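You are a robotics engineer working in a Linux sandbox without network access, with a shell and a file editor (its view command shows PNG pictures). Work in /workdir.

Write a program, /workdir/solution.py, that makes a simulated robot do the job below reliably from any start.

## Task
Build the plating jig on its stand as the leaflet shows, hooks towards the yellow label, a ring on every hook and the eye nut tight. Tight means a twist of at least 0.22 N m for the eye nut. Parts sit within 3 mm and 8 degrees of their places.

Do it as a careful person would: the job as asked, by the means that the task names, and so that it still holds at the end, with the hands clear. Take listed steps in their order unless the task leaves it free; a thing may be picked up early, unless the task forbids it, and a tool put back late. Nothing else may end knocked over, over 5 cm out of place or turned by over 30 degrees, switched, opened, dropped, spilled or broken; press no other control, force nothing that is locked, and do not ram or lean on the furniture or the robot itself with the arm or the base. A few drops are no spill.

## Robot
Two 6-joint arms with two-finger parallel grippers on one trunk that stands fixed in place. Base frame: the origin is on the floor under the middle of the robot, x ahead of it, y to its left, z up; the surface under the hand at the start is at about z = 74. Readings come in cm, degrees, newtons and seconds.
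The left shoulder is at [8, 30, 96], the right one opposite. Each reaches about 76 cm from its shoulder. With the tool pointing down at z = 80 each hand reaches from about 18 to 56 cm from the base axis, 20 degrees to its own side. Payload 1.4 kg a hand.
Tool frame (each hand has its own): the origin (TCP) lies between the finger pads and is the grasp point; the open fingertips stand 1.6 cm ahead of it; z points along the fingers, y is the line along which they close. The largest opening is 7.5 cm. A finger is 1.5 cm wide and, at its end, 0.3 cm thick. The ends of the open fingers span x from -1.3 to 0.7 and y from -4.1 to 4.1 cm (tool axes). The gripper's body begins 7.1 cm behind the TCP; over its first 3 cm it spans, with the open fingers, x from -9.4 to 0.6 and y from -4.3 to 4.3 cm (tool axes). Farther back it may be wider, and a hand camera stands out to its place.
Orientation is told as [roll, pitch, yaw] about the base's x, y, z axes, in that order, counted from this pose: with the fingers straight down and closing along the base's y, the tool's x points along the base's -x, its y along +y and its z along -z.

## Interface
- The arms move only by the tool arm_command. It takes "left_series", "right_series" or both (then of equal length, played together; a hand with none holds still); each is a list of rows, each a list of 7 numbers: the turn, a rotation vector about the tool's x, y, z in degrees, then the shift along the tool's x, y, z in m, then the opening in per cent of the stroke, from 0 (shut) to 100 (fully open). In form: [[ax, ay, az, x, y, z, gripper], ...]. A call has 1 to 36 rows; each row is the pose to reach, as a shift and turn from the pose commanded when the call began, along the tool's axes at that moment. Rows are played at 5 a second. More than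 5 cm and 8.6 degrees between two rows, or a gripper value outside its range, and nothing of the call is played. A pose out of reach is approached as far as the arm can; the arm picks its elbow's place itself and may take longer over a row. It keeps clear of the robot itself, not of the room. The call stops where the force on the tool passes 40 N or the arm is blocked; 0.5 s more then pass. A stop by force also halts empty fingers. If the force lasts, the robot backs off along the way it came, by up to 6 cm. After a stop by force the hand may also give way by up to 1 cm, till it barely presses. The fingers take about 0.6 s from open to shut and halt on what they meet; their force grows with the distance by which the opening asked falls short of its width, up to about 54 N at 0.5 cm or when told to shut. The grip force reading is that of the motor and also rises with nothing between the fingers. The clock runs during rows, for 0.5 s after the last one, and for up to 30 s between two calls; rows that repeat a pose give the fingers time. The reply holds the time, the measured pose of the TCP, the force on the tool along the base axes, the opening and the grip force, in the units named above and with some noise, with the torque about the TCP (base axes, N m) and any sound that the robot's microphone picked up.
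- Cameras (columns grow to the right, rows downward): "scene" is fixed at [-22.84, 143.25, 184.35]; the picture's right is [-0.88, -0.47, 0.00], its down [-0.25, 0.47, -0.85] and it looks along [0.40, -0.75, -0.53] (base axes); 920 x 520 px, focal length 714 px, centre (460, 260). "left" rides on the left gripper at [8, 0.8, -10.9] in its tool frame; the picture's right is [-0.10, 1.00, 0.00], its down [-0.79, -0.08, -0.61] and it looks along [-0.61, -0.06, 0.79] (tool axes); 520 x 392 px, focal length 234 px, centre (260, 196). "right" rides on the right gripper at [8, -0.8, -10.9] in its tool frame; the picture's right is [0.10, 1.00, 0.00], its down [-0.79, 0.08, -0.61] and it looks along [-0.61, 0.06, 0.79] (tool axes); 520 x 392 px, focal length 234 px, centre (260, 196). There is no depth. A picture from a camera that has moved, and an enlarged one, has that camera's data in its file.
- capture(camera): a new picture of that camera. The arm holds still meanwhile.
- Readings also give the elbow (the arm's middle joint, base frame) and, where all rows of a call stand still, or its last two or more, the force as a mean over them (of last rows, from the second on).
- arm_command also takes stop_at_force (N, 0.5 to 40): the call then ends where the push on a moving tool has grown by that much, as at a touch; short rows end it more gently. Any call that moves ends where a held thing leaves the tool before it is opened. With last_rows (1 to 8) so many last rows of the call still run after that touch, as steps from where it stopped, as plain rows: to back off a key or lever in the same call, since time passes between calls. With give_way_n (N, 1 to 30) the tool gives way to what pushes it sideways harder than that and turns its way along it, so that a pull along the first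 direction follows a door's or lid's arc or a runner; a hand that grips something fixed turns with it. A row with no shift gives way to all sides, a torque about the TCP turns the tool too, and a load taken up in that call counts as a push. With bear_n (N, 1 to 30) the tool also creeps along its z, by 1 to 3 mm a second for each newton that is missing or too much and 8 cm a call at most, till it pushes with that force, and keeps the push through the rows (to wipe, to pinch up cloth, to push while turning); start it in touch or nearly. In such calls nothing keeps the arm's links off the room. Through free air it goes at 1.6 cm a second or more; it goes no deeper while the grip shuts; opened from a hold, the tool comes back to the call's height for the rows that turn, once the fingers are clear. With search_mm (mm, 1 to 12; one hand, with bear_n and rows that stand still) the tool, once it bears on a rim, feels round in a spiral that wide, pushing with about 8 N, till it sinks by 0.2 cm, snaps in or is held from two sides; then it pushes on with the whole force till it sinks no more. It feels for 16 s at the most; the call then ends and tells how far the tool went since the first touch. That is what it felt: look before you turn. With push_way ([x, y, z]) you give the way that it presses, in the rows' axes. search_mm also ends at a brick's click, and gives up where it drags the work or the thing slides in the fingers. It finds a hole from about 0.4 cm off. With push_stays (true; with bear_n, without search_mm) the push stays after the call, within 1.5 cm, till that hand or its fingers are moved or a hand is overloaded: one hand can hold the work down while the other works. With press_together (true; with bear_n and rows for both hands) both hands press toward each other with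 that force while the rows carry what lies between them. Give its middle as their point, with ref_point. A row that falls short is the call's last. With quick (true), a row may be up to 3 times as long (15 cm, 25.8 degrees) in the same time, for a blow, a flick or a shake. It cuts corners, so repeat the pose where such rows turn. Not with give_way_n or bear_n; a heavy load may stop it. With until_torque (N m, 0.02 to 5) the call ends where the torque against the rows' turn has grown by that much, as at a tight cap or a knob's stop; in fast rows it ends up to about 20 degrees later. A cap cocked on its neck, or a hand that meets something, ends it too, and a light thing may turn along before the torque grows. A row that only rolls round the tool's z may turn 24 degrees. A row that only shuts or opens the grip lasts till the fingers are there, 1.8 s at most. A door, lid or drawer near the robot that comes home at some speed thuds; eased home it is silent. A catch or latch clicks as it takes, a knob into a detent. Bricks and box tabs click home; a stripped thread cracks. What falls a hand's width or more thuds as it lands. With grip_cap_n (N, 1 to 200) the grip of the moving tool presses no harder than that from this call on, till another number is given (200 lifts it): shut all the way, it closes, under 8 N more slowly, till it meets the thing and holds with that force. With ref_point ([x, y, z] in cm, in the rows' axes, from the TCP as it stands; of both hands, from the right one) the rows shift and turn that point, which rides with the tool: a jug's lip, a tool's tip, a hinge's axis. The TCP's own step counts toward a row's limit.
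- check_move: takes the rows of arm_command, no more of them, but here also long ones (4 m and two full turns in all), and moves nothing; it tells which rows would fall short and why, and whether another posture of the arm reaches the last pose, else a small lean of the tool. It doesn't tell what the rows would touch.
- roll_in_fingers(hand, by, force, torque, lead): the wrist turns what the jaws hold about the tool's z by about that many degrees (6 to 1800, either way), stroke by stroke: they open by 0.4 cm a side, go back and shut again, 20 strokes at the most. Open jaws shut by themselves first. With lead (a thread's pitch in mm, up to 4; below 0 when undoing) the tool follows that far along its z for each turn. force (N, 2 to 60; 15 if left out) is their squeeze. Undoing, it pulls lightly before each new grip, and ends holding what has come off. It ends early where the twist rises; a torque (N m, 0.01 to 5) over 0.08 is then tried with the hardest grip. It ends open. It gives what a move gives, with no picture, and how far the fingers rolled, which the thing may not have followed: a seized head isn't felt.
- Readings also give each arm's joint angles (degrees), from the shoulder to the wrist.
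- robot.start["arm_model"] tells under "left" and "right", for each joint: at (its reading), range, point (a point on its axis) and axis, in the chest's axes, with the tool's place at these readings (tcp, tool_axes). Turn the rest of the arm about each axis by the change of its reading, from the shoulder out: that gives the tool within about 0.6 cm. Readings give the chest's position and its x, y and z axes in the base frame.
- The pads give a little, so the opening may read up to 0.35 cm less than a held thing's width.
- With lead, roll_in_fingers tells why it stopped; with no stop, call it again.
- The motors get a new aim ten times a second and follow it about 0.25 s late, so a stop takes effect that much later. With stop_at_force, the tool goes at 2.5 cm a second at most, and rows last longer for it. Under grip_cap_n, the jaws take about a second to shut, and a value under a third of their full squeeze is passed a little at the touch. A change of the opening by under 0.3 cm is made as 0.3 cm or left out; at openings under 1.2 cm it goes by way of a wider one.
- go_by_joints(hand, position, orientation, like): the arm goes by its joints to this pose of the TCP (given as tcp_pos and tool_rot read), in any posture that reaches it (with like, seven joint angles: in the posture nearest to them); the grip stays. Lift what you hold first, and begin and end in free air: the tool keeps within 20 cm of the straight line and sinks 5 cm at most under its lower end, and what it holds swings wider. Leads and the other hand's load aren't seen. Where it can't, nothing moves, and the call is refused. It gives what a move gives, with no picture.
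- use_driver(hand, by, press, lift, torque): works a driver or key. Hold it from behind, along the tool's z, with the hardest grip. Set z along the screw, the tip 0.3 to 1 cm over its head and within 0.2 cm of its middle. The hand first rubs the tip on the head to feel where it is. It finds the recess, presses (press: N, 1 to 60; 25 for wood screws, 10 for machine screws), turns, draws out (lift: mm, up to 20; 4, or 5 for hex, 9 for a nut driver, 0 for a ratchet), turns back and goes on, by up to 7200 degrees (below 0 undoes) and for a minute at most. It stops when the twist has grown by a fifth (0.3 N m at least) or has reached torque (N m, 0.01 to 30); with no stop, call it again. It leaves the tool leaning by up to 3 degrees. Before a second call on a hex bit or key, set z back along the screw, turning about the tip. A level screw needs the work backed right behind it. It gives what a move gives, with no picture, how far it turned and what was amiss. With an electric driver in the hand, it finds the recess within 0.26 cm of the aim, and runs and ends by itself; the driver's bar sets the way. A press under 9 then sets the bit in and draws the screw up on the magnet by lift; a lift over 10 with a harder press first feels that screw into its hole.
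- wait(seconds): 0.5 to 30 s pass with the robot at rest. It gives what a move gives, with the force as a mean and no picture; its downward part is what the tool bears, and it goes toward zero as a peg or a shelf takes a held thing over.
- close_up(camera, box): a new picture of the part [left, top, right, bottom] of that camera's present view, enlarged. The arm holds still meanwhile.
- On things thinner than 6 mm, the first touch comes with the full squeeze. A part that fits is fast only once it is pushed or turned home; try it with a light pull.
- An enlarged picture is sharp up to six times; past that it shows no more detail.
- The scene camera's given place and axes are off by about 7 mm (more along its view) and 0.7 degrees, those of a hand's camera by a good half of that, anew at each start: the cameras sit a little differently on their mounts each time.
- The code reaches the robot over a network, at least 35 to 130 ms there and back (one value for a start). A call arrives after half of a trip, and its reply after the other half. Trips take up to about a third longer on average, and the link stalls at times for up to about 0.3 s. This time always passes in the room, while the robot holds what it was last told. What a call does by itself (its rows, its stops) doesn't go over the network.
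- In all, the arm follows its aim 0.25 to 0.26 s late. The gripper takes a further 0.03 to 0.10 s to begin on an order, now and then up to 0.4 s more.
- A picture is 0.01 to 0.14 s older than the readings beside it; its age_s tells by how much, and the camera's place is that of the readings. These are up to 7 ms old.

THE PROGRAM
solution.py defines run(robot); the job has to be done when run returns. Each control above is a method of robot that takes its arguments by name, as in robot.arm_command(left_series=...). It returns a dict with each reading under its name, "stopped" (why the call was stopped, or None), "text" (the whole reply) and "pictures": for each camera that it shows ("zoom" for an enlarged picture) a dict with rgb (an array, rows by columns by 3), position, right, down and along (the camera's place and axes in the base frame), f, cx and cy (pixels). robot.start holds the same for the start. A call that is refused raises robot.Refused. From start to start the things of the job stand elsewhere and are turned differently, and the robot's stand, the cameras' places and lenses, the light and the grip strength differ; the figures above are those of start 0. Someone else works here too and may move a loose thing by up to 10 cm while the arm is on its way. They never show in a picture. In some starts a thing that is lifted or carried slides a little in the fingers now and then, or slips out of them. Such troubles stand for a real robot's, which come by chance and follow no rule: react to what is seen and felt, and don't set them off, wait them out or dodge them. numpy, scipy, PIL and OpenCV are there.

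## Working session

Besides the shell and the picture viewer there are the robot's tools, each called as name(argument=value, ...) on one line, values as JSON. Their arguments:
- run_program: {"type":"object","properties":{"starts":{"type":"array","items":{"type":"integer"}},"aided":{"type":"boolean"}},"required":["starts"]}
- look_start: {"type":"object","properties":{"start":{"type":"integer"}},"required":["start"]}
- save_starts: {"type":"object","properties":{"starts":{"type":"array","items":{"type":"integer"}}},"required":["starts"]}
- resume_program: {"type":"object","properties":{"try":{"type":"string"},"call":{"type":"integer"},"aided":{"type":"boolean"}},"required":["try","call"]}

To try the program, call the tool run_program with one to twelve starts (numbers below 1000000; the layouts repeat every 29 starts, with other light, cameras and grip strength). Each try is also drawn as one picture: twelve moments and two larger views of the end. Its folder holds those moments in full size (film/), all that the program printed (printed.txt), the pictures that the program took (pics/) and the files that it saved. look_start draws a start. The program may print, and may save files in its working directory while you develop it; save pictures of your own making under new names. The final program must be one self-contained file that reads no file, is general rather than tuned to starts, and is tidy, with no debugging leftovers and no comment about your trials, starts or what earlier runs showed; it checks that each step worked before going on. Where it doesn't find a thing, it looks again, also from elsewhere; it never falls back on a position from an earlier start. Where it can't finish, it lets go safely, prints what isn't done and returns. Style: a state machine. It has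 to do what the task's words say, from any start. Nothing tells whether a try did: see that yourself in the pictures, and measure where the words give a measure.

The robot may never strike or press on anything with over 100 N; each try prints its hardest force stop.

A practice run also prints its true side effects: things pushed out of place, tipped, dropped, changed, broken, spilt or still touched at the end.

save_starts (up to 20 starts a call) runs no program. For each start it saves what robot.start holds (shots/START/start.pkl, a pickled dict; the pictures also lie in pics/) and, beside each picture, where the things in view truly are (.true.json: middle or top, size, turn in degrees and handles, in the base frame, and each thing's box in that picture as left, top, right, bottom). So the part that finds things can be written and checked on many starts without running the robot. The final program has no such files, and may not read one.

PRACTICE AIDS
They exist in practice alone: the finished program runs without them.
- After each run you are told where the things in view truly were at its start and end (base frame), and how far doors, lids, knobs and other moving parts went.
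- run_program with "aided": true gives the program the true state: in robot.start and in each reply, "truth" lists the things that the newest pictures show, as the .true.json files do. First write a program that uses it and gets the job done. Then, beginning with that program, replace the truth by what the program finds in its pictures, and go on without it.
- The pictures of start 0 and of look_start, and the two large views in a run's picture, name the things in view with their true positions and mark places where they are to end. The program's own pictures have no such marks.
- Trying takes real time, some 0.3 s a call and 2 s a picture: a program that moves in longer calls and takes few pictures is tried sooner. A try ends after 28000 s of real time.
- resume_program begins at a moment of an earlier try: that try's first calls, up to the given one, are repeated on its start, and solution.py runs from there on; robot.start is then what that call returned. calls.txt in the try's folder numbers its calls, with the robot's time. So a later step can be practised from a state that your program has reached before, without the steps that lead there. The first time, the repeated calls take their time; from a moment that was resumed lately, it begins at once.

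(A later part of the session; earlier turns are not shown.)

```bash
cd /workdir; cat src/e_bench.py
```

```text
# ---------------------------------------------------------------- finding things

ON_TABLE = spread(0.7, 0.7, 0, 0, 0, 8.0)
LEVEL = spread(0, 0, 0.04, 0.15, 0.15, 0)
ANYWHERE = spread(4.0, 4.0, 0, 0, 0, 5.0)
FIXED = spread(0.4, 0.4, 0.05, 0.1, 0.1, 0.7)
IN_SLOT = spread(0.15, 0.08, 0.04, 2.0, 7.0, 0.7)
GUESSED = {"rack": spread(0.4, 0.4, 0, 0, 0, 2.5), "leaflet": spread(1.5, 3.0, 0.5, 0.5, 2.0, 5.0),
           "nut": spread(0.7, 0.7, 0, 0, 0, 24.0)}
WANTED = {"stand": 1, "leaflet": 1, "tube": 3, "bar": 3, "nut": 1, "washer": 1, "rack": 1}
LEAST_LIKENESS = {"rack": 0.15, "leaflet": 0.4, **dict.fromkeys(RING_KINDS, 0.5)}
FACING_ROBOT = ("stand", "leaflet", "rack")
PROPPED_UP = spread(0.3, 0.3, 0.4, 8.0, 8.0, 0)
TIP_ALLOWANCE = 0.5
PARKED = np.array([-30.0, -45, 120, 72, 90, 0])


def resting(kind, fallen=False):
    """Poses in which a kind of thing rests on a level at z = 0."""
    flat = [shift(z=0.21) @ turn("y", 90)]
    upright = {"tube": [shift(z=TUBE_LENGTH / 2)], "washer": [shift(z=WASHER_HEIGHT / 2)]}
    toppled = {"tube": [shift(z=1.4) @ turn("x", 90)], "nut": [shift(z=1.2) @ turn("y", 101)],
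               "bar": [shift(z=HUB_HEIGHT) @ turn("x", 180), shift(z=1.4) @ turn("y", 90)]}
    poses = flat if kind in RING_KINDS else upright.get(kind, [np.eye(4)])
    return poses + toppled.get(kind, []) if fallen else poses


def hook_evidence(view, T):
    """How clearly bare metal shows where the hooks of a bar at T would be, and not beside them."""
    points = np.array([[(x, place + aside, z) for place in HOOK_PLACES for x, z in HOOK_PROFILE[1:4]]
                       for aside in (0, -1.0, 1.0)])
    metal = lookup(view.paint_map("steel", 1), view.project(carry(T, points)))
    return np.mean(metal[0] - metal[1:].mean(0))


def unexplained(view, pixels, known):
    """Those of the pixels that look at the table's level, with no known thing in the way."""
    ground = view.on_level(pixels, TABLE)
    pixels = pixels[(ground[:, 0] > 15) & (np.linalg.norm(ground - view.eye, axis=1) < 150)]
    for shape, T in known:
        pixels = pixels[np.isinf(first_hits(view, pixels, shape, T)).all(1)]
    return pixels


class Template:
    """Points on a resting thing that show its paints, and points beside it that should not."""

    steps = (1.0, 0.6, 0.4, 0.25, 0.15, 0)

    def __init__(self, kind, rest):
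        self.kind, self.rest = kind, rest
        parts = [(SHAPES[ring], T) for ring, T in RING_SLOTS[::-1]] if kind == "rack" else [(SHAPES[kind], rest)]
        inner, paints = [], []
        for shape, T in parts:
            for points, paint in shape.pieces:
                count = 1 if paint == "mirror" else int(6 + np.ptp(points, axis=0).max())
                mix = RANDOM.dirichlet(np.full(len(points), 0.12 if count > 1 else 50), count)
                inner += list(carry(T, 0.9 * mix @ points + 0.1 * points.mean(0)))
                paints += ["steel" if paint == "mirror" else paint] * count
            if shape.wire:
                line = carry(T, shape.wire[0][::3])
                line = line[line[:, 2] > 2.6] if kind == "rack" else line
                inner, paints = inner + list(line), paints + [shape.wire[2]] * len(line)
        self.inner, self.paints = np.array(inner), np.array(paints)
        self.source = np.repeat(np.arange(len(inner)), 12)
        room = 0.4 + parts[0][0].slim
        outer = self.inner[self.source] + RANDOM.normal(size=(len(self.source), 3)) * room * [1.5, 1.5, 0.5]
        distance = np.min([shape.distance(carry(inverse(T), outer)) for shape, T in parts], 0)
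        beside = RANDOM.permutation(np.flatnonzero((distance > 0.7 * room) & (outer[:, 2] > 0)))[:len(inner) + 20]
        self.outer, self.source = outer[beside], self.source[beside]

    def likeness(self, view, places):
        """How well the picture matches at each place: x, y and yaw on the table."""
        T = shift(places[:, 0], places[:, 1], TABLE) @ turn("z", places[:, 2])
        inner, outer = view.project(carry(T, self.inner)), view.project(carry(T, self.outer))
        score = np.zeros(len(places))
        for paint in set(self.paints):
            image, own = view.paint_map(paint, 1), self.paints == paint
            weight = 0.25 if paint == "steel" and self.kind == "bar" else 1.0
            seen = (lookup(image, inner[:, own]) * view.inside(inner[:, own], 0)).mean(1)
            score += weight * (seen - lookup(image, outer[:, own[self.source]]).mean(1))
        if self.kind in FACING_ROBOT:
            return score / len(set(self.paints))
        return score * (0.4 + 0.6 * ramp(lookup(view.paint_map("table", 8), outer).mean(1), 0.1, 0.4))

    def seeds(self, view, known):
        """Places that would explain pixels of the first paint."""
        paint = self.paints[0]
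        shown = view.paint_map(paint, 1) > 0.5
        if self.kind not in FACING_ROBOT:
            shown &= view.paint_map(paint, 16) < 0.7
        pixels = unexplained(view, RANDOM.permutation(np.argwhere(shown))[:6000, ::-1] + 0.5, known)
        if len(pixels) < 5:
            return np.zeros((0, 3))
        _, cell, crowd = np.unique(pixels // 12, axis=0, return_inverse=True, return_counts=True)
        chance = (0.1 + lookup(view.paint_map("table", 16), pixels[None])[0]) / crowd[cell.ravel()] ** 0.7
        pixels = RANDOM.choice(pixels, 2500, p=chance / chance.sum())
        anchors = RANDOM.choice(self.inner[self.paints == paint], len(pixels))
        widest = {"stand": 12, "rack": 12, "leaflet": 35}.get(self.kind, 180)
        yaws = RANDOM.uniform(-widest, widest, len(pixels))
        middles = view.on_level(pixels, TABLE + anchors[:, 2:]) - carry(turn("z", yaws), anchors[:, None])[:, 0]
        return np.c_[middles[:, :2], yaws]

    def guesses(self, view, known):
        """Likely poses, best first, where no known thing shows."""
        places, sway = self.seeds(view, known), 40 / SHAPES[self.kind].radius
        for size in self.steps if len(places) else ():
            score = self.likeness(view, places) - (places[:, 0] < 15) - (places[:, 0] > 95)
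            places, score, best = places[np.argsort(-score)], np.sort(score)[::-1], []
            while len(places) and len(best) < 8 and score[0] > 0.15:
                best.append(places[0])
                far = np.linalg.norm(places[:, :2] - places[0, :2], axis=1) > 2.0
                places, score = places[far], score[far]
            if not best:
                return []
            places = np.repeat(best, 80, 0) + RANDOM.normal(size=(80 * len(best), 3)) * size * [1, 1, sway]
            if self.kind == "bar":
                places[::3, 2] += 180
            places = np.vstack([best, places])
            if size == 0:
                good = self.likeness(view, np.array(best)) > LEAST_LIKENESS.get(self.kind, 0.28)
                return [shift(x, y, TABLE) @ turn("z", yaw) @ self.rest for x, y, yaw in np.array(best)[good]]
        return []


class RingTemplate(Template):
    """A lying ring mirrors its surroundings; it is told by the sharp edges on both sides of its wire."""

    steps = (0.2, 0.12, 0.06, 0)

    def __init__(self, kind, rest):
        self.kind, self.rest, self.line = kind, rest, carry(rest, SHAPES[kind].wire[0][::3])

    def seeds(self, view, known):
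        pixels = unexplained(view, block(*(np.arange(12.0, size - 12, 4) for size in view.size), (0,))[:, :2], known)
        middles = view.on_level(pixels, TABLE)[:, :2]
        yaws = range(0, 120, 12) if self.kind == "triangle ring" else [0]
        places = [np.c_[middles, np.full(len(middles), yaw)] for yaw in yaws if len(middles)]
        return np.vstack([np.zeros((0, 3))] + [each[np.argsort(-self.likeness(view, each))[:200]] for each in places])

    def likeness(self, view, places):
        points = carry(shift(places[:, 0], places[:, 1], TABLE) @ turn("z", places[:, 2]), self.line)
        pixels, depth = view.project(points), np.maximum(view.local(points)[..., 2:], 2)
        normals = unit(np.roll(pixels, 1, 1) - np.roll(pixels, -1, 1))[..., ::-1] * [-1, 1]
        half = normals * SHAPES[self.kind].wire[1] * view.focal / depth
        return np.mean([view.inside(rim) / (1 + (view.edge_distance(rim, normals) / 2) ** 2)
                        for rim in (pixels + half, pixels - half)], (0, 2))


class LeafletTemplate(Template):
    """The leaflet is told by its foot: paper above, table before it, and no paper beside it."""

    def __init__(self, kind, rest):
        self.kind, self.rest, lean = kind, rest, turn("y", 30)
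        self.inner = carry(lean, block((0,), np.linspace(-19.5, 19.5, 27), (0.6, 2.0)))
        self.paints = np.full(len(self.inner), "paper")
        self.face = carry(lean, block((0,), (-20, -10, 0, 10, 20), np.linspace(3, 29, 8)))
        self.beside = carry(lean, block((0,), (-23, 23), np.linspace(1, 12, 6)))
        self.before = block((-1.5,), np.linspace(-19.5, 19.5, 27), (0,))

    def likeness(self, view, places):
        T = shift(places[:, 0], places[:, 1], TABLE) @ turn("z", places[:, 2])

        def shown(points, paint):
            pixels = view.project(carry(T, points))
            return lookup(view.paint_map(paint, 4), pixels) * view.inside(pixels, 0)

        foot = shown(self.inner, "paper").reshape(len(T), -1, 2).mean(2) * shown(self.before, "table")
        return foot.mean(1) + 0.4 * (shown(self.face, "paper").mean(1) - shown(self.beside, "paper").mean(1))


@lru_cache(maxsize=None)
def templates(kind, fallen):
    style = RingTemplate if kind in RING_KINDS else LeafletTemplate if kind == "leaflet" else Template
    return [style(kind, rest) for rest in resting(kind, fallen)]


class Route:
    """Seeks a free way in joint angles, with random trees that grow from both of its ends."""

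    sweep = np.array([1, 1, 0.8, 0.5, 0.4, 0.25])

    def __init__(self, bench, hand, goal):
        self.bench, self.hand, self.ends = bench, hand, np.array([hand.joints, goal])
        self.room_at_ends = bench.clearance(hand, self.ends, loaded=True)

    def advance(self, a, b, margin=1.5):
        """How far the arm gets from a straight towards b; near the ends of the way less room will do."""
        way = np.linspace(a, b, int(np.abs(b - a) @ self.sweep / 1.2) + 2)
        needed = np.minimum((self.room_at_ends - 0.15 + 0.08 * cdist(way, self.ends)).min(1), margin)
        for first in range(0, len(way), 24):
            tight = self.bench.clearance(self.hand, way[first:first + 24], loaded=True) < needed[first:first + 24]
            if tight.any():
                return way[max(first + tight.argmax() - 3, 0)]
        return b

    def targets(self, count):
        """Postures to grow towards: the tool drawn up and back from either end, and others, ever farther afield."""
        hand, share = self.hand, RANDOM.uniform(-0.2, 1.2, (count, 1)).clip(0, 1)
        joints = self.ends[0] + share * (self.ends[1] - self.ends[0])
        retreats = RANDOM.uniform((-16, -10, 0), (2, 10, 26), (count, 3)) * RANDOM.uniform(0.3, 1, (count, 1))
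        joints[::2] = hand.solve(shift(*retreats.T) @ hand.frames(joints)[-1])[0][::2]
        widths = np.linspace(10, 50, count) * RANDOM.uniform(0, 1, count)
        joints = np.clip(joints + widths[:, None] * RANDOM.normal(size=(count, 6)), *(USABLE + [5, -5]).T)
        same, spare = hand.solve(hand.frames(joints)[-1])
        joints = joints[(spare > 1) & (np.abs(same - joints).max(1) < 1) & (np.abs(joints[:, 0]) < 100)]
        return joints[self.bench.clearance(hand, joints, loaded=True) > 2.5] if len(joints) else joints

    def grow(self, tree, target):
        """Extends the nearest branch of a tree towards the target; returns the new branch."""
        branch = min(tree, key=lambda branch: np.abs(branch[-1] - target) @ self.sweep)
        tree.append(branch + [self.advance(branch[-1], target)])
        return tree[-1]

    def shortened(self, way):
        """The way backwards, with its corners cut where that leaves ample room."""
        way, short = [each for a, b in zip(way, way[1:]) for each in (a, (a + b) / 2)] + way[-1:], []
        while way:
            short.append(way.pop())
            way = way[:next((k + 1 for k, point in enumerate(way[:-2])
                             if self.advance(short[-1], point, 2.4) is point), len(way))]
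        return [point for before, point, after in zip([np.inf] + short, short, short[1:] + [np.inf])
                if not np.allclose(before + after, 2 * point)]

    def find(self):
        """The waypoints after the start, or None."""
        start, goal = self.ends
        if self.advance(start, goal) is goal:
            return self.ends[1:]
        trees = [[start]], [[goal]]
        for count, target in enumerate(self.targets(500)):
            side = count % 2
            mine = self.grow(trees[side], target)
            theirs = self.grow(trees[1 - side], mine[-1])
            if theirs[-1] is mine[-1]:
                way = mine + theirs[-2::-1]
                for _ in range(4 + side):
                    way = self.shortened(way)
                return np.array(way[1:])
        return None


class Bench:
    """The two hands, the things on the table, and looking and moving among them.

    While a ring changes hands, giver holds the true shapes of the giving arm, so that the other can come close.
    While later steps are weighed, foreseen holds the room that the finished jig will take.
    """

    def __init__(self, robot):
        self.belief, self.things, self.giver, self.edges = Belief(), [], [], None
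        self.surveyed, self.foreseen = False, []
        self.hands = [Hand(robot, self.belief, side) for side in SIDES]
        self.chest = shift(*robot.start["chest position"]) @ shift(6)
        self.hands[0].partner, self.hands[1].partner = self.hands[::-1]
        for hand in self.hands:
            view = View(hand.first_picture, hand.camera, hand.cast)
            self.learn_cast(hand, view)
            self.fit_fingers(hand, view)

    def all_of(self, kind):
        return [thing for thing in self.things if thing.kind == kind and not thing.lost]

    def solids(self, *left_out):
        return [(thing.shape, thing.world()) for thing in self.things if not thing.lost and thing not in left_out]

    def hiders(self, *left_out):
        return self.solids(*left_out) + [part for hand in self.hands for part in hand.parts()]

    def known(self, fallen):
        """Shapes that explain what a picture shows; a fallen part may lie on the rack or on the stand's plate."""
        stands, racks = (self.all_of(kind) * fallen for kind in ("stand", "rack"))
        return self.hiders(*stands, *racks) + [(POST, stand.world()) for stand in stands]

    # ------------------------------------------------------------ looking

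    def learn_cast(self, hand, view):
        seen, cast = colour_cast(view)
        if seen > hand.wood_seen:
            hand.wood_seen, hand.cast, view.cast, view.maps = seen, cast, cast, {}

    def fit_fingers(self, hand, view):
        shape, T = hand.parts()[0]
        fit = Fit(view, shape, T, self.solids(), self.belief.relative(hand.tool, hand.camera, T[:3, 3])[1])
        if fit.quality > 0.7 and fit.surprise < 25:
            self.belief.absorb(hand.tool, hand.camera, fit)

    def trial(self, view, thing):
        view.refresh()
        T = thing.world()
        return Fit(view, thing.shape, T, self.hiders(thing), self.belief.relative(thing, view.frame, T[:3, 3])[1])

    def fit(self, view, thing, least=0.5, fewest=14):
        """Fits a thing in a picture, with more and more of its slack if need be, and takes the best fit in.

        Returns whether that fit was good, or None if too little of the thing shows.
        """
        saved, tries, T = self.belief.covariance, [], thing.world()
        edge_on = thing.kind in RING_KINDS and thing.support() == "hand" and abs(unit(T[:3, 3] - view.eye) @ T[:3, 0]) < 0.4
        for share in (0, 1) if thing.guessed else (0, 0.3, 0.7) if edge_on else (0, 1, 2.5):
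            self.belief.covariance = saved.copy()
            thing.stir(share)
            for hand in self.hands:
                self.belief.loosen(hand.tool, hand.wobble() * 3 * share ** 2 * (view.frame is hand.camera))
            fit = self.trial(view, thing)
            merit = (fit.quality - 0.04 * share) * (fit.count >= fewest + 18 * share and fit.surprise < 20)
            tries.append((merit, fit, self.belief.covariance))
            if merit > 0.74 or fit.count < fewest / 2:
                break
        merit, fit, self.belief.covariance = max(tries, key=lambda each: each[0])
        thing.last_fit = fit
        if merit < max(least, 0.58 * (thing.kind in RING_KINDS)):
            self.belief.covariance = saved
            return False if fit.count >= fewest else None
        if thing.guessed:
            self.belief.loosen(thing, in_own_axes(ANYWHERE, pose(thing.T[:3, :3], (0, 0, 0))))
            thing.guessed = False
        self.belief.absorb(thing, view.frame, fit)
        return True

    def zoom_box(self, hand, points, margin):
        """The part of a hand's picture that holds the points with a margin in cm; None if that is all of it."""
        view = View(hand.first_picture, hand.camera, hand.cast)
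        pixels = view.project(points)
        pad = margin * view.focal / np.maximum(view.local(points)[:, 2:], 5)
        low, high = np.clip((pixels - pad).min(0), 0, view.size), np.clip((pixels + pad).max(0), 0, view.size)
        size = view.size * max(((high - low) / view.size).max(), 1 / 5)
        corner = np.clip((low + high - size) / 2, 0, view.size - size)
        return None if size[0] > 0.85 * view.size[0] else np.r_[corner, corner + size].round().astype(int).tolist()

    def look(self, hand, things, points=None, margin=1.2):
        """One enlarged picture of the things (or of these points), and for each whether it was there."""
        if points is None:
            points = np.vstack([thing.corners() for thing in things])
        view = hand.picture(self.zoom_box(hand, points, margin))
        return [self.fit(view, thing) for thing in things]

    def look_at(self, hand, thing):
        """Looks at a thing together with what it rests on; says whether it was there."""
        if isinstance(thing.parent, Thing):
            return self.look(hand, [thing.parent, thing], thing.corners(), 2.5)[1]
        return self.look(hand, [thing])[0]

    def missing(self):
        counts = dict(WANTED, **{kind: 4 for kind in RING_KINDS if self.all_of("rack")})
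        return [kind for kind, count in counts.items() if len(self.all_of(kind)) < count]

    def scan(self, hand, points, fallen):
        """A wide picture refits what is known and is searched for what is missing; rings need a closer one."""
        wide = hand.picture()
        self.learn_cast(hand, wide)
        for thing in self.all_of("stand") + self.all_of("bar") + self.all_of("tube"):
            thing.stir(0.15)
            self.fit(wide, thing, 0.7, 40)
        for kind in self.missing():
            view = hand.picture(self.zoom_box(hand, points, 9.0)) if kind in RING_KINDS else wide
            for template in templates(kind, fallen):
                view.refresh()
                guesses = template.guesses(view, self.known(fallen)) if kind in self.missing() else []
                for seen in [inverse(view.camera) @ T for T in guesses[:5]]:
                    if kind in self.missing():
                        self.try_guess(hand, view, template, hand.camera.world() @ seen, fallen)

    def try_guess(self, hand, view, template, T, fallen):
        """Accepts a guessed thing if its outline fits, also in an enlarged picture, and if it has room."""
        view.refresh()
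        kind, rest = template.kind, template.rest
        ground = T @ inverse(rest)
        levels = TABLE + np.array([0, RACK_FLOOR, PLATE_TOP, RACK_TOP] if fallen else [0])
        places = [shift(*view.on_level(view.project(ground[:3, 3]), level)) @ turn("z", azimuth_of(ground[:, 0])) @ rest
                  for level in levels]
        T = next((place for place in places if not self.crowded(kind, place)), None)
        if T is None:
            return
        propped = T is not places[0]
        doubt, slack = (in_own_axes(each + propped * PROPPED_UP, rest)
                        for each in (LEVEL + GUESSED.get(kind, ON_TABLE), ON_TABLE))
        saved, known = self.belief.snapshot(), list(self.things)
        twins = [thing for thing in self.all_of(kind) if thing.parent is None and apart(thing.world(), T)[0] < 4]
        thing = twins[0] if twins else Thing(self.belief, kind, None, T, doubt)
        thing.put(None, T, doubt, FIXED if kind in FACING_ROBOT else slack)
        thing.guessed, thing.propped = True, propped
        self.things += [] if twins else [thing]
        found = self.confirm_rack(hand, thing) if kind == "rack" else self.confirm(hand, view, thing)
        if not found or (not propped and self.crowded(kind, thing.world(), thing)):
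            self.things = known
            self.belief.restore(saved)

    def crowded(self, kind, T, *left_out):
        """Whether a thing at T would stand in another."""
        balls = np.array([[0, 0, 0.3, 0.8]]) if kind in FACING_ROBOT else load_balls(kind)
        return any((shape.distance(carry(inverse(place) @ T, balls[:, :3])) - balls[:, 3]).min() < -0.3
                   for shape, place in self.solids(*left_out))

    def confirm(self, hand, view, thing):
        view.refresh()
        T = thing.world()
        if thing.kind in FACING_ROBOT:
            return self.fit(view, thing, 0.65, 60)
        shown, whole = (len(outline(view, thing.shape, T, others, 2.0)[0]) for others in (self.hiders(thing), []))
        if shown < 0.7 * whole or view.inside(view.project(carry(T, thing.shape.corners)), 0).mean() < 0.8:
            return False
        if whole > 100 and self.trial(view, thing).quality < 0.45:
            return False
        view = hand.picture(self.zoom_box(hand, carry(T, thing.shape.corners), 1.2))
        if thing.kind == "bar":
            seen = self.trial(view, thing).pose
            lead = hook_evidence(view, seen) - hook_evidence(view, seen @ turn("z", 180))
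            if abs(lead) < 0.15:
                return False
            thing.T = T @ turn("z", 180 * (lead < 0))
        return self.fit(view, thing, 0.62)

    def confirm_rack(self, hand, rack):
        """The rack's slots look alike, so it is also fitted whole slots away from the guess."""
        view = hand.picture(self.zoom_box(hand, rack.corners(), 3.0))
        self.things += [Thing(self.belief, kind, rack, slot, IN_SLOT) for kind, slot in RING_SLOTS]
        options = []
        for T in rack.T @ shift(np.array([0, -1, 1]) * SLOT_PITCH):
            rack.T = T
            options.append((self.trial(view, rack).quality, T))
        rack.T = max(options, key=lambda option: option[0])[1]
        return view.inside(view.project(rack.corners())).mean() > 0.7 and self.fit(view, rack, 0.72, 300)

    # ------------------------------------------------------------ keeping clear

    def clearance(self, hand, joints, opening=None, left_out=(), loaded=False, alone=False):
        """Least room, up to 3 cm, round arm and hand (and load, if asked) at each set of joint angles."""
        frames = hand.frames(np.atleast_2d(joints))
        balls = hand_balls(hand.sign)
        if loaded and hand.load is not None:
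            carried = load_balls(hand.load.kind)
            balls = np.vstack([balls, np.c_[carry(hand.load.T, carried[:, :3]), carried[:, 3:]]])
        opening = np.reshape(max(hand.width, hand.opening) if opening is None else opening, (-1, 1, 1))
        centres = carry(frames[-1], balls[:, :3]) + opening / 2 * balls[:, 5:] * frames[-1][:, None, :3, 1]
        centres = np.concatenate([centres] + [carry(frames[k], part[:, :3]) for k, part in ARM_BALLS.items()], 1)
        sizes = np.vstack([balls[:, 3:5]] + [part[:, 3:5] for part in ARM_BALLS.values()]).sum(1)
        radii = np.broadcast_to(sizes, centres.shape[:2])
        room = np.minimum(centres[..., 2] - TABLE - radii + TIP_ALLOWANCE * (sizes < 0.25), 3.0)
        low, high = centres.min((0, 1)) - 9, centres.max((0, 1)) + 9
        still = self.solids(hand.load, *left_out) + [(TRUNK, self.chest)] + self.unknown_space() + self.foreseen
        for (shape, T), reach in [(each, radii) for each in still] + [(each, radii + 0.6) for each in self.giver]:
            corners = carry(T, shape.corners)
            if np.all(corners.max(0) > low) and np.all(corners.min(0) < high):
                local = carry(inverse(T), centres)
                near = (np.abs(local - shape.middle) - shape.corners[-1] + shape.middle).max(-1) < reach + room
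                if near.any():
                    room[near] = np.minimum(room[near], shape.distance(local[near]) - reach[near])
        if not (alone or self.giver):
            theirs = hand.partner.bulk()
            gaps = (cdist(centres.reshape(-1, 3), theirs[:, :3]) - theirs[:, 3]).min(1)
            room = np.minimum(room, gaps.reshape(room.shape) - radii)
        return room.min(1)

    def unknown_space(self):
        """Room that may hold tall things which have not been found yet."""
        depth = 41 if not self.all_of("stand") else 58 if not self.all_of("leaflet") else None
        fog = [] if depth is None else [(FOG, shift(depth, 0, TABLE))]
        return [] if self.surveyed else fog + [(MIST, shift(z=TABLE))]

    def make_room(self, hand, poses):
        """Parks the other hand if it is in the way at any of these tool poses."""
        joints = hand.solve(np.asarray(poses))[0]
        if np.any(self.clearance(hand, joints, loaded=True) < self.clearance(hand, joints, loaded=True, alone=True)):
            self.park(hand.partner)

    def travel(self, hand, T, insist=True):
        """Takes a hand to T through free air; if it insists, the other hand gives way."""
        goal, spare = hand.solve(T)
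        if spare < 0:
            raise Trouble("a pose is out of reach")
        path = Route(self, hand, goal).find()
        if path is None and insist and not self.giver:
            self.park(hand.partner)
            path = Route(self, hand, goal).find()
        if path is None:
            raise Trouble("there is no free way")
        for way in (path, path[-1:]):
            if not hand.follow(way, 1.0 if hand.load is None else 0.8):
                raise Trouble(f"the arm did not get there: {hand.reply['stopped'] or 'out of its reach'}")
            distance, angle = apart(hand.pose(), hand.frames(goal)[-1])
            hand.adrift |= distance > 0.6 or angle > 1.8
            if not hand.adrift:
                break

    def park(self, hand):
        if np.abs(PARKED - hand.joints).max() > 5:
            self.travel(hand, hand.frames(PARKED)[-1], insist=False)

    def go_and_see(self, hand, points, distances, elevations, azimuths=None, left_out=(), alone=False):
        """Takes a camera to the nearest free place from which the points show; says whether there is one."""
        count, target = 400, points.mean(0)
        if azimuths is None:
            azimuths = azimuth_of(target - hand.origin[:3, 3]) + np.array([-50, 50])
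        limits = np.array([azimuths, elevations, distances], float)
        azimuth, elevation, distance = RANDOM.uniform(*limits.T, (count, 3)).T
        eyes = target - (turn("z", azimuth) @ turn("y", elevation))[:, :3, 0] * distance[:, None]
        poses = shift(*eyes.T) @ pointing(azimuth, 68 - elevation) @ shift(*-hand.camera.T[:3, 3])
        blockers = self.solids(*left_out) + ([] if alone else hand.partner.parts())

        def shows(eye, shapes):
            depths = [shape.depths(carry(inverse(T), eye), (points - eye) @ T[:3, :3]).min(1) for shape, T in shapes]
            return np.mean(np.min(depths + [np.ones(len(points))], 0) > 0.97) > 0.7

        view = View(hand.first_picture, hand.camera, hand.cast)
        sight = target - view.eye
        now = *bearing(sight), np.linalg.norm(sight)
        if (np.all(np.abs(now - limits.mean(1)) < np.ptp(limits, axis=1) / 2 + 3) and view.local(target)[2] > 0
                and view.inside(view.project(points), 30).all() and shows(view.eye, blockers + hand.parts())):
            return True
        joints, spare = hand.solve(poses)
        usable = np.flatnonzero(spare > 5)
        usable = usable[np.argsort(np.abs(joints[usable] - hand.joints).max(1))][:100]
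        for k in usable[self.clearance(hand, joints[usable], alone=alone) > 2.5] if len(usable) else []:
            if shows(eyes[k], blockers):
                try:
                    if alone:
                        self.make_room(hand, [poses[k]])
                    self.travel(hand, poses[k], insist=alone)
                except Slip:
                    raise
                except Trouble as trouble:
                    print(f"going to look: {trouble}")
                    return False
                return True
        return False
```

```bash
cd /workdir; cat dev/hooks.py dev/x6.py dev/x9.py mk.sh; cat /tmp/tr.py; ls runs/024_start142 | head -30
```

```text
# ================= practice hooks =================
import pickle, time, os, sys, traceback, types
np.set_printoptions(precision=2, suppress=True, linewidth=200)
class OutOfTime(BaseException): pass
import signal
def _alarm(*a): raise OutOfTime()
try: signal.signal(signal.SIGVTALRM,_alarm);signal.setitimer(signal.ITIMER_VIRTUAL,900)
except Exception: pass
class Dev: limit=1500; n=0; calls=0; t=0; pend=None; verbose=True; log=None; stop=None
def six(T): return step_of(T)*[1,1,1,57.296,57.296,57.296]
def say(*a):
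    if Dev.log is None: Dev.log=open('log.txt','w')
    print(f'[{Dev.t:.0f}s c{Dev.calls}]',*a,flush=True,file=Dev.log)
_print=print
def print(*a,**k):
    if 'file' not in k: say('!!',*a);_print(f'[{Dev.t:.0f}s]',*a,flush=True)
    else: _print(*a,**k)
class Spy:
    def __init__(s,robot): s.r=robot;s.start=robot.start;s.Refused=robot.Refused
    def __getstate__(s): return {}
    def __getattr__(s,name):
        if name.startswith('__') or name=='r': raise AttributeError(name)
        f=getattr(s.r,name)
        def call(**kw):
            if Dev.t>Dev.limit or Dev.calls>Dev.limit*1.2 or time.process_time()>900: raise OutOfTime()
            r=f(**kw);Dev.calls+=1;Dev.t=r.get('time',Dev.t)
            if r.get('truth') and r.get('pictures'): pickle.dump((Dev.calls,Dev.t,getattr(Dev,'state',''),r['truth']),open('truths.pkl','ab'))
            if getattr(Dev,'watch',0) and name=='arm_command':
                pickle.dump((Dev.calls,Dev.t,getattr(Dev,'state',''),s.r.capture(camera='scene').get('truth')),open('truths.pkl','ab'))
            if r.get('stopped'): say('STOPPED',r['stopped'])
            for line in r.get('text','').split('\n'):
                if any(w in line.lower() for w in('sound','heard','microphone','out of reach')): say('  >>',line)
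            return r
        return call
def flush_picture():
    if Dev.pend is None: return
    view,name,marks=Dev.pend;Dev.pend=None
    im=np.ascontiguousarray(view.rgb[:,:,::-1].astype(np.uint8))
    for px,col in marks:
        for p in px: cv2.rectangle(im,(int(p[0]),int(p[1])),(int(p[0]),int(p[1])+1),col,-1)
    cv2.imwrite(name,np.ascontiguousarray(im[::-1,::-1]),[1,88])
_picture=Hand.picture
def picture(self,box=None):
    flush_picture();v=_picture(self,box);Dev.n+=1;v.n=Dev.n;v.side=self.side;v.call=Dev.calls;Dev.pend=(v,f'o{Dev.n:03d}.jpg',[]);return v
Hand.picture=picture
_fit=Bench.fit
def fit(self,view,thing,*a,**k):
    if self.surveyed and getattr(Dev,'keep',0):
        view.refresh();T=thing.world()
        pickle.dump(dict(call=view.call,n=view.n,kind=thing.kind,camera=view.camera,cast=view.cast,T=T,prior=self.belief.relative(thing,view.frame,T[:3,3])[1],slack=thing.slack,
            things=[(t.kind,t.world()) for t in self.things if t is not thing and not t.lost],hands=[(h.width,h.frames(h.joints)) for h in self.hands],held=any(h.load is thing for h in self.hands)),open('fits.pkl','ab'))
    r=_fit(self,view,thing,*a,**k);f=thing.last_fit
    if r is not None:
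        if Dev.pend and Dev.pend[0] is view:
            view.refresh();Dev.pend[2].append((view.project(outline(view,thing.shape,thing.world(),self.hiders(thing),7)[0]),(255,0,255) if r else (0,0,255)))
    if Dev.verbose and (self.surveyed or (thing.kind not in RING_KINDS and r is not None)): say(f'  p{view.n} {view.side[0]} f{view.focal:.0f} {thing.kind} {"ok" if r else "NO"} q{f.quality:.2f} n{f.count} s{f.surprise:.0f}',f.step*[1,1,1,57.3,57.3,57.3])
    return r
Bench.fit=fit
_steer=Hand.steer
def steer(self,goals,free=True,**o):
    before=self.joints.copy();r=_steer(self,goals,free,**o);T=self.frames(goals[-1])[-1]
    pickle.dump(dict(side=self.side,call=Dev.calls,state=getattr(Dev,'state',''),ran=r,free=free,goals=np.array(goals),before=before,aim=self.aim.copy(),reading=self.reading.copy(),joints=self.joints.copy(),heading=self.heading.copy(),lag=self.lag.copy(),
        load=self.load and (self.load.kind,self.load.T),ft=self.reply[self.side+'_ft_force']+self.reply[self.side+'_wrist_torque']),open('moves.pkl','ab'))
    say(f'  mv {self.side[0]} {len(goals)} at',self.pose()[:3,3],'miss',self.miss(T),f'{apart(self.pose(),T)[1]:.1f} F',self.reply[self.side+'_ft_force'],'w',self.width,self.reply[self.side+'_grasp_force']);return r
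Hand.steer=steer
_grip=Hand.grip
def grip(self,*a,**k):
    r=_grip(self,*a,**k);say('  grip',a,r,self.reply[self.side+'_grasp_force']);return r
Hand.grip=grip
def report(bench):
    for t in bench.things:
        if t.kind not in RING_KINDS: say(t.kind,six(t.world()),'LOST'*t.lost)
    for h in bench.hands: say(h.side,h.linkage.offsets,six(h.base.T),'lag',h.lag.T.ravel(),'cast',h.cast)
def checkpoint(b,name):
    m=types.ModuleType(__name__);m.__dict__.update(globals());old=sys.modules.get(__name__);sys.modules[__name__]=m
    for h in b.bench.hands: h.reply={k:v for k,v in h.reply.items() if k!='pictures'}
    pickle.dump((b,Dev.calls,Dev.n),open(name,'wb'))
    if old is not None: sys.modules[__name__]=old
class Unp(pickle.Unpickler):
    def find_class(s,mod,name): return globals()[name] if name in globals() and not mod.startswith(('numpy','scipy','builtins','collections')) else super().find_class(mod,name)
def restore(name,robot):
    b,Dev.calls,Dev.n=Unp(open(name,'rb')).load()
    for h in b.bench.hands: h.robot=robot
    for t in b.bench.things: t.shape=SHAPES[t.kind]
    return b
def traced(name):
    f=getattr(Builder,name)
    def g(self):
        say(f'== {name}',f'cpu {time.process_time():.0f}');Dev.state=name
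        if name in('choose',):
            checkpoint(self,f'ck{Dev.calls:04d}.pkl')
            if not getattr(Dev,'rep',0): Dev.rep=1;report(self.bench)
            if getattr(Dev,'only',None): self.berths=[b for k,b in enumerate(self.berths) if k in Dev.only];Dev.only=None
            if Dev.stop and Dev.stop(self): return None
        try: r=f(self)
        except Trouble: raise
        except Exception: print('BUG',traceback.format_exc());raise
        if r is not None and r.__name__=='reach':
            p=self.plan;say('  plan',p.hand.side,p.thing.kind,p.thing.world()[:3,3],'z',(p.thing.world()@p.grasp)[:3,2],'cost %.2f'%p.hold.cost,'w',p.hold.width,'to',(p.berth.base()@p.berth.rest)[:3,3])
        return r
    g.__name__=name;setattr(Builder,name,g)
for _n in 'survey search choose rethink give_up reach grasp lift pull offer part_hands bring thread slide hang straighten seat set_down put_aside release check check_ring face_nut wind tighten inspect recover finish'.split():
    if hasattr(Builder,_n): traced(_n)
def final_truth(robot,b):
    out={}
    for cam in ('scene','left','right'):
        t=robot.capture(camera=cam).get('truth')
        if not t: return
        out[cam]=t
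    pickle.dump((out,[(t.kind,t.support(),t.world(),t.T,t.lost) for t in b.bench.things]),open('truth.pkl','wb'))
def go(robot,ck=None,state='survey'):
    try:
        robot=Spy(robot);b=Builder(robot) if ck is None else restore(ck,robot)
        if state!='survey': b.survey=getattr(b,state)
        b.run()
        report(b.bench)
        final_truth(robot.r,b)
    except OutOfTime: _print('OUT OF TIME')
    finally: flush_picture()
def run(robot):
    Dev.keep=1;Dev.limit=2000
    go(robot)
def run(robot):
    Dev.keep=1;Dev.limit=1000;Dev.watch=1
    Dev.stop=lambda b:Dev.calls>460
    go(robot,'/workdir/runs/024_start142/ck0283.pkl','choose')
#!/bin/bash
cd /workdir; cat src/*.py "$@" > solution.py; python -c "import ast;ast.parse(open('solution.py').read())"
import sys,glob,pickle;args=sys.argv[1:];sys.argv=['x'];__name__='m'
src=''.join(open(f).read() for f in sorted(glob.glob('/workdir/src/*.py')))
exec(compile(src,'s','exec'));np.set_printoptions(precision=2,suppress=True,linewidth=200)
A=[]
for r in args:
    out,bel=pickle.load(open(r+'/truth.pkl','rb'))
    seen={}
    for cam,ts in out.items():
        for t in ts: seen[(t['name'],tuple(t['centre']))]=t
    bars=[t for t in seen.values() if t['name']=='hook bar'];line=[]
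    S=[T for k,s,T,L,lost in bel if k=='stand'][0];s0=np.round((np.mean([t['centre'][:2] for t in seen.values() if 'tube' in t['name']],0)-[4.5,3.5])/5)*5+[4.5,3.5]
    for t in sorted(seen.values(),key=lambda t:(round(t['centre'][2]/4),t['centre'][1])):
        if 'ring' in t['name'] and t['centre'][2]>78:
            b=min(bars,key=lambda b:abs(b['centre'][2]-2-t['centre'][2]))
            B=shift(*s0,b['centre'][2]-0.8)@turn('z',b['yaw']+90);p=carry(inverse(B),t['centre'])
            k=min([x for x in bel if x[0]==t['name']],key=lambda x:np.linalg.norm(carry(inverse(S),x[2][:3,3])[:2]+s0-t['centre'][:2]))
            rv=np.degrees(rotation_vector(k[3][:3,:3]));yaw=(t['yaw']-b['yaw']+90)%180-90
            A.append((RING_KINDS.index(t['name']),abs(p[1])>8,p[0]-DIP_X,k[3][0,3]-DIP_X,yaw,rv[2],t['tilt']))
            line.append(f"{t['name'][:2]}{p[1]:+.0f}: x{p[0]-DIP_X:+.2f}/{k[3][0,3]-DIP_X:+.2f} y{yaw:+.0f}/{rv[2]:+.0f} t{t['tilt']}")
    print(r[-8:],[b['yaw']+90 for b in sorted(bars,key=lambda b:b['centre'][2])]);[print('    ',' | '.join(line[i:i+4])) for i in range(0,len(line),4)]
A=np.array(A,float)
for k in range(3):
    for o in (0,1):
        a=A[(A[:,0]==k)&(A[:,1]==o)];print(RING_KINDS[k],'outer' if o else 'inner',len(a),'true x',a[:,2].mean().round(2),a[:,2].std().round(2),a[:,2].min().round(2),a[:,2].max().round(2),'belief',a[:,3].mean().round(2),a[:,3].std().round(2),'corr',np.corrcoef(a[:,2],a[:,3])[0,1].round(2))
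calls.txt
ck0044.pkl
ck0069.pkl
ck0084.pkl
ck0099.pkl
ck0125.pkl
ck0148.pkl
ck0173.pkl
ck0194.pkl
ck0218.pkl
ck0243.pkl
ck0260.pkl
ck0283.pkl
ck0307.pkl
ck0333.pkl
ck0358.pkl
ck0382.pkl
ck0405.pkl
ck0419.pkl
ck0439.pkl
ck0462.pkl
ck0488.pkl
ck0512.pkl
ck0540.pkl
ck0560.pkl
ck0581.pkl
ck0659.pkl
ck0677.pkl
film
film.png
```

```bash
cd /workdir; python /tmp/tr.py runs/024_* 2>&1 | cut -c1-170; cat /tmp/by.py; cat /tmp/ty.py
```

```text
start142 [-1.0, -1.0, -2.0]
     la-12: x+0.04/+0.05 y+0/+0 t45 | la-4: x+0.00/+0.12 y+0/-0 t55 | la+4: x+0.26/+0.27 y+0/+0 t19 | la+12: x-0.18/-0.07 y+2/+3 t61
     tr-12: x+0.25/+0.21 y+3/+3 t120 | tr-4: x+0.00/+0.19 y+9/+9 t2 | tr+4: x+0.16/+0.25 y-3/-7 t1 | tr+12: x-0.28/-0.01 y+0/-2 t1
     sm+4: x-0.11/-0.02 y+3/-0 t60 | sm+12: x+0.01/+0.01 y+0/+1 t57
start143 [-1.0, -1.0, -1.0]
     la-12: x-0.06/+0.09 y+0/-1 t29 | la-4: x-0.30/-0.04 y+1/+1 t14 | la+4: x+0.06/+0.19 y+0/-0 t25 | la+12: x+0.12/+0.11 y+0/+1 t52
     tr-12: x+0.05/-0.10 y+0/-14 t115 | tr-4: x-0.10/-0.05 y+6/+6 t6 | tr+4: x+0.07/+0.12 y+6/+4 t118 | tr+12: x+0.03/+0.04 y+6/-8 t121
     sm+4: x-0.04/+0.04 y-2/-2 t16 | sm+12: x+0.12/+0.12 y-1/+1 t71
start144 [-1.0, -6.0, -1.0]
     la-12: x+0.24/+0.30 y+1/+0 t32 | la-4: x-0.00/+0.15 y+0/-1 t59 | la+4: x-0.04/+0.06 y+3/+2 t20 | la+12: x+0.12/+0.26 y+0/-1 t41
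     tr-12: x-0.09/-0.01 y+6/-1 t122 | tr-4: x-0.17/+0.02 y+2/-1 t1 | tr+4: x+0.00/+0.05 y+2/+4 t3 | tr+12: x-0.25/-0.15 y-2/-3 t4
     sm+4: x+0.06/+0.01 y+3/+3 t29 | sm+12: x+0.12/+0.07 y-3/-1 t49
start145 [-2.0, -2.0, -2.0]
     la-12: x+0.05/+0.04 y-1/-1 t32 | la-4: x+0.27/+0.29 y+0/-1 t29 | la+4: x-0.11/+0.03 y+0/-0 t8 | la+12: x+0.01/+0.11 y+0/+1 t18
     tr-12: x+0.06/+0.26 y+4/+0 t118 | tr-4: x+0.17/+0.23 y+0/-1 t1 | tr+4: x-0.01/+0.09 y+0/+2 t3 | tr+12: x+0.02/-0.01 y+5/+4 t118
     sm-4: x-0.03/+0.02 y-2/-2 t61 | sm+12: x-0.19/-0.05 y+4/+3 t57
start146 [0.0, -1.0, -2.0]
     la-12: x+0.03/+0.15 y-3/-3 t45 | la-4: x-0.17/+0.06 y-1/-1 t32 | la+4: x-0.07/+0.06 y+0/-0 t17 | la+12: x-0.07/+0.05 y+2/+2 t61
     tr-12: x-0.05/-0.00 y+6/+2 t116 | tr-4: x-0.00/+0.19 y+9/+11 t6 | tr+4: x+0.36/+0.49 y+3/+4 t4 | tr+12: x+0.12/+0.06 y-1/-2 t122
     sm+4: x+0.09/+0.11 y-3/+2 t58 | sm+12: x+0.01/+0.04 y-3/-1 t57
start147 [-1.0, -1.0, -2.0]
     la-12: x-0.26/-0.15 y+2/+2 t45 | la-4: x+0.10/+0.15 y-1/-1 t45 | la+4: x-0.14/-0.06 y+0/+0 t45 | la+12: x+0.32/+0.19 y+1/+2 t45
     tr-12: x+0.05/+0.01 y+6/-0 t117 | tr-4: x-0.10/+0.05 y+0/+1 t3 | tr+4: x-0.04/+0.16 y+6/+3 t5 | tr+12: x-0.07/+0.17 y-10/-3 t117
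     sm+4: x+0.19/+0.21 y-5/-1 t61 | sm+12: x+0.11/+0.09 y+2/-1 t64
start148 [-1.0, 1.0, -1.0]
     la-12: x-0.06/+0.03 y-1/-1 t32 | la-4: x+0.00/+0.12 y-1/-1 t45 | la+4: x-0.14/+0.01 y+1/-0 t16 | la+12: x-0.18/-0.01 y+2/+2 t60
     tr-12: x+0.01/+0.17 y+3/+2 t114 | tr-4: x-0.14/-0.06 y-2/-6 t4 | tr+4: x-0.01/+0.13 y+5/+2 t120 | tr+12: x-0.26/-0.09 y-1/+2 t123
     sm-12: x+0.24/+0.17 y+0/-0 t64 | sm+4: x+0.16/+0.19 y+1/+1 t15
start149 [-1.0, 1.0, -5.0]
     la-12: x+0.14/+0.17 y-2/-2 t27 | la-4: x+0.20/+0.13 y+0/-0 t44 | la+4: x-0.04/+0.03 y+0/-0 t30 | la+12: x+0.22/+0.26 y-1/-1 t16
     tr-12: x-0.09/+0.09 y-1/-3 t116 | tr-4: x-0.04/-0.01 y-1/-2 t1 | tr+4: x+0.29/+0.31 y+2/+4 t121 | tr+12: x-0.17/-0.02 y+0/-1 t119
     sm-12: x+0.17/+0.08 y+4/+5 t76 | sm+4: x+0.07/+0.14 y-5/-5 t41
start150 [0.0, -1.0, -2.0]
     la-12: x+0.03/+0.15 y+0/-0 t22 | la-4: x+0.03/+0.23 y-1/-1 t8 | la+4: x-0.07/+0.06 y-1/-1 t64 | la+12: x+0.13/+0.12 y+1/+1 t39
     tr-12: x-0.15/-0.11 y+5/+3 t116 | tr-4: x+0.20/+0.29 y-1/+0 t0 | tr+4: x+0.07/+0.09 y+2/-4 t118 | tr+12: x+0.02/+0.08 y+2/+1 t1
     sm-12: x+0.05/+0.05 y+75/-1 t90 | sm+4: x+0.19/+0.05 y+3/+2 t62
start151 [-1.0, -7.0, -4.0]
     la-12: x+0.14/+0.20 y+0/-0 t45 | la-4: x-0.10/-0.02 y+0/+0 t45 | la+4: x-0.04/+0.09 y+1/+0 t0 | la+12: x-0.18/-0.00 y+2/+2 t55
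     tr-12: x-0.18/-0.14 y+10/+6 t119 | tr-4: x+0.09/+0.10 y+3/+2 t2 | tr+4: x+0.03/+0.19 y-1/+0 t2 | tr+12: x+0.05/+0.13 y+1/+5 t2
     sm+4: x+0.04/+0.14 y-3/-3 t52 | sm+12: x-0.01/+0.09 y-1/-0 t56
start152 [-1.0, 4.0, -3.0]
     la-12: x-0.06/-0.08 y+3/+2 t45 | la-4: x+0.20/+0.26 y-1/-1 t26 | la+4: x+0.26/+0.31 y+0/+0 t15 | la+12: x-0.08/+0.00 y-14/+1 t90
     tr-12: x-0.14/+0.00 y+2/+2 t119 | tr-4: x+0.14/+0.27 y-4/-1 t0 | tr+4: x-0.02/+0.10 y-1/-4 t120 | tr+12: x+0.08/+0.20 y-3/-6 t121
     sm-12: x+0.15/+0.03 y+0/-0 t71 | sm+4: x-0.08/+0.01 y+0/-0 t12
start153 [-1.0, -2.0, -3.0]
     la-12: x-0.06/+0.11 y-1/-0 t18 | la-4: x+0.20/+0.31 y-1/-1 t45 | la+4: x+0.16/+0.12 y-3/-3 t22 | la+12: x+0.02/-0.02 y+0/+1 t67
     tr-12: x+0.06/+0.12 y+1/-2 t118 | tr-4: x-0.03/+0.01 y-3/-1 t4 | tr+4: x-0.10/-0.02 y+0/-3 t118 | tr+12: x+0.12/+0.11 y+0/-2 t122
     sm+4: x-0.09/+0.00 y+0/-0 t15 | sm+12: x-0.00/+0.01 y-4/-3 t53
large ring inner 24 true x 0.02 0.15 -0.3 0.27 belief 0.12 0.11 corr 0.89
large ring outer 24 true x 0.02 0.14 -0.26 0.32 belief 0.09 0.11 corr 0.84
triangle ring inner 24 true x 0.03 0.13 -0.17 0.36 belief 0.13 0.13 corr 0.9
triangle ring outer 24 true x -0.03 0.13 -0.28 0.25 belief 0.04 0.11 corr 0.68
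small ring inner 12 true x 0.04 0.1 -0.11 0.19 belief 0.07 0.08 corr 0.75
small ring outer 12 true x 0.07 0.11 -0.19 0.24 belief 0.06 0.05 corr 0.81
import sys,glob,os,re;args=sys.argv[1:];sys.argv=['x'];__name__='m'
src=''.join(open(f).read() for f in sorted(glob.glob('/workdir/src/*.py')))+open('/workdir/dev/hooks.py').read()
exec(compile(src,'s','exec'))
for r in args:
    Y=[[],[],[]];R={}
    for f in sorted(glob.glob(r+'/ck*.pkl')):
        b,_,_=Unp(open(f,'rb')).load()
        bars=[x.thing for x in b.berths if x.kind=='bar' and x.thing is not None]
        for k,t in enumerate(bars):
            y=round(azimuth_of(t.T[:,0]));
            if not Y[k] or Y[k][-1][1]!=y: Y[k].append((int(f[-8:-4]),y))
        for x in b.berths:
            if x.kind=='triangle ring' and x.thing is not None:
                v=(round(np.degrees(rotation_vector(x.thing.T[:3,:3]))[2]),round(x.thing.T[0,3]-DIP_X,2));L=R.setdefault(int(x.rest[1,3]),[])
                if not L or L[-1][1:]!=v: L.append((int(f[-8:-4]),*v))
    _print(r[-8:]);[_print('   bar',k,' '.join(f'c{c}:{y}' for c,y in Y[k])) for k in range(3)]
    _print('   tri',' | '.join(f'{k}: '+' '.join(f'c{c}:{y},{x}' for c,y,x in R[k]) for k in sorted(R)))
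import sys,pickle
f=open(sys.argv[1]+'/truths.pkl','rb');last=None;kind=sys.argv[2] if len(sys.argv)>2 else 'triangle';Z={'triangle':90,'large':82.4,'small':97.6}[kind]
while 1:
    try: c,t,st,tr=pickle.load(f)
    except EOFError: break
    if not tr: continue
    bar=[x for x in tr if x['name']=='hook bar' and abs(x['centre'][2]-Z)<0.3]
    if not bar: continue
    b=bar[0];o=[]
    for x in sorted(tr,key=lambda x:x['centre'][1]):
        if kind in x['name'] and abs(x['centre'][2]-Z+2)<1.6 and abs(x['centre'][0]-b['centre'][0]+2)<3.5:
            o.append(f"y{x['centre'][1]-b['centre'][1]:+5.1f} x{x['centre'][0]-b['centre'][0]:+.1f} z{x['centre'][2]:.1f} {(x['yaw']+180)%180-90:+3.0f} t{x['tilt']:<3d}")
    s=f"bar{b['yaw']+90:+.0f} | "+' | '.join(o)
    if s!=last: print(f'c{c} {t:.0f} {st[:8]:8s}',s)
    last=s
```

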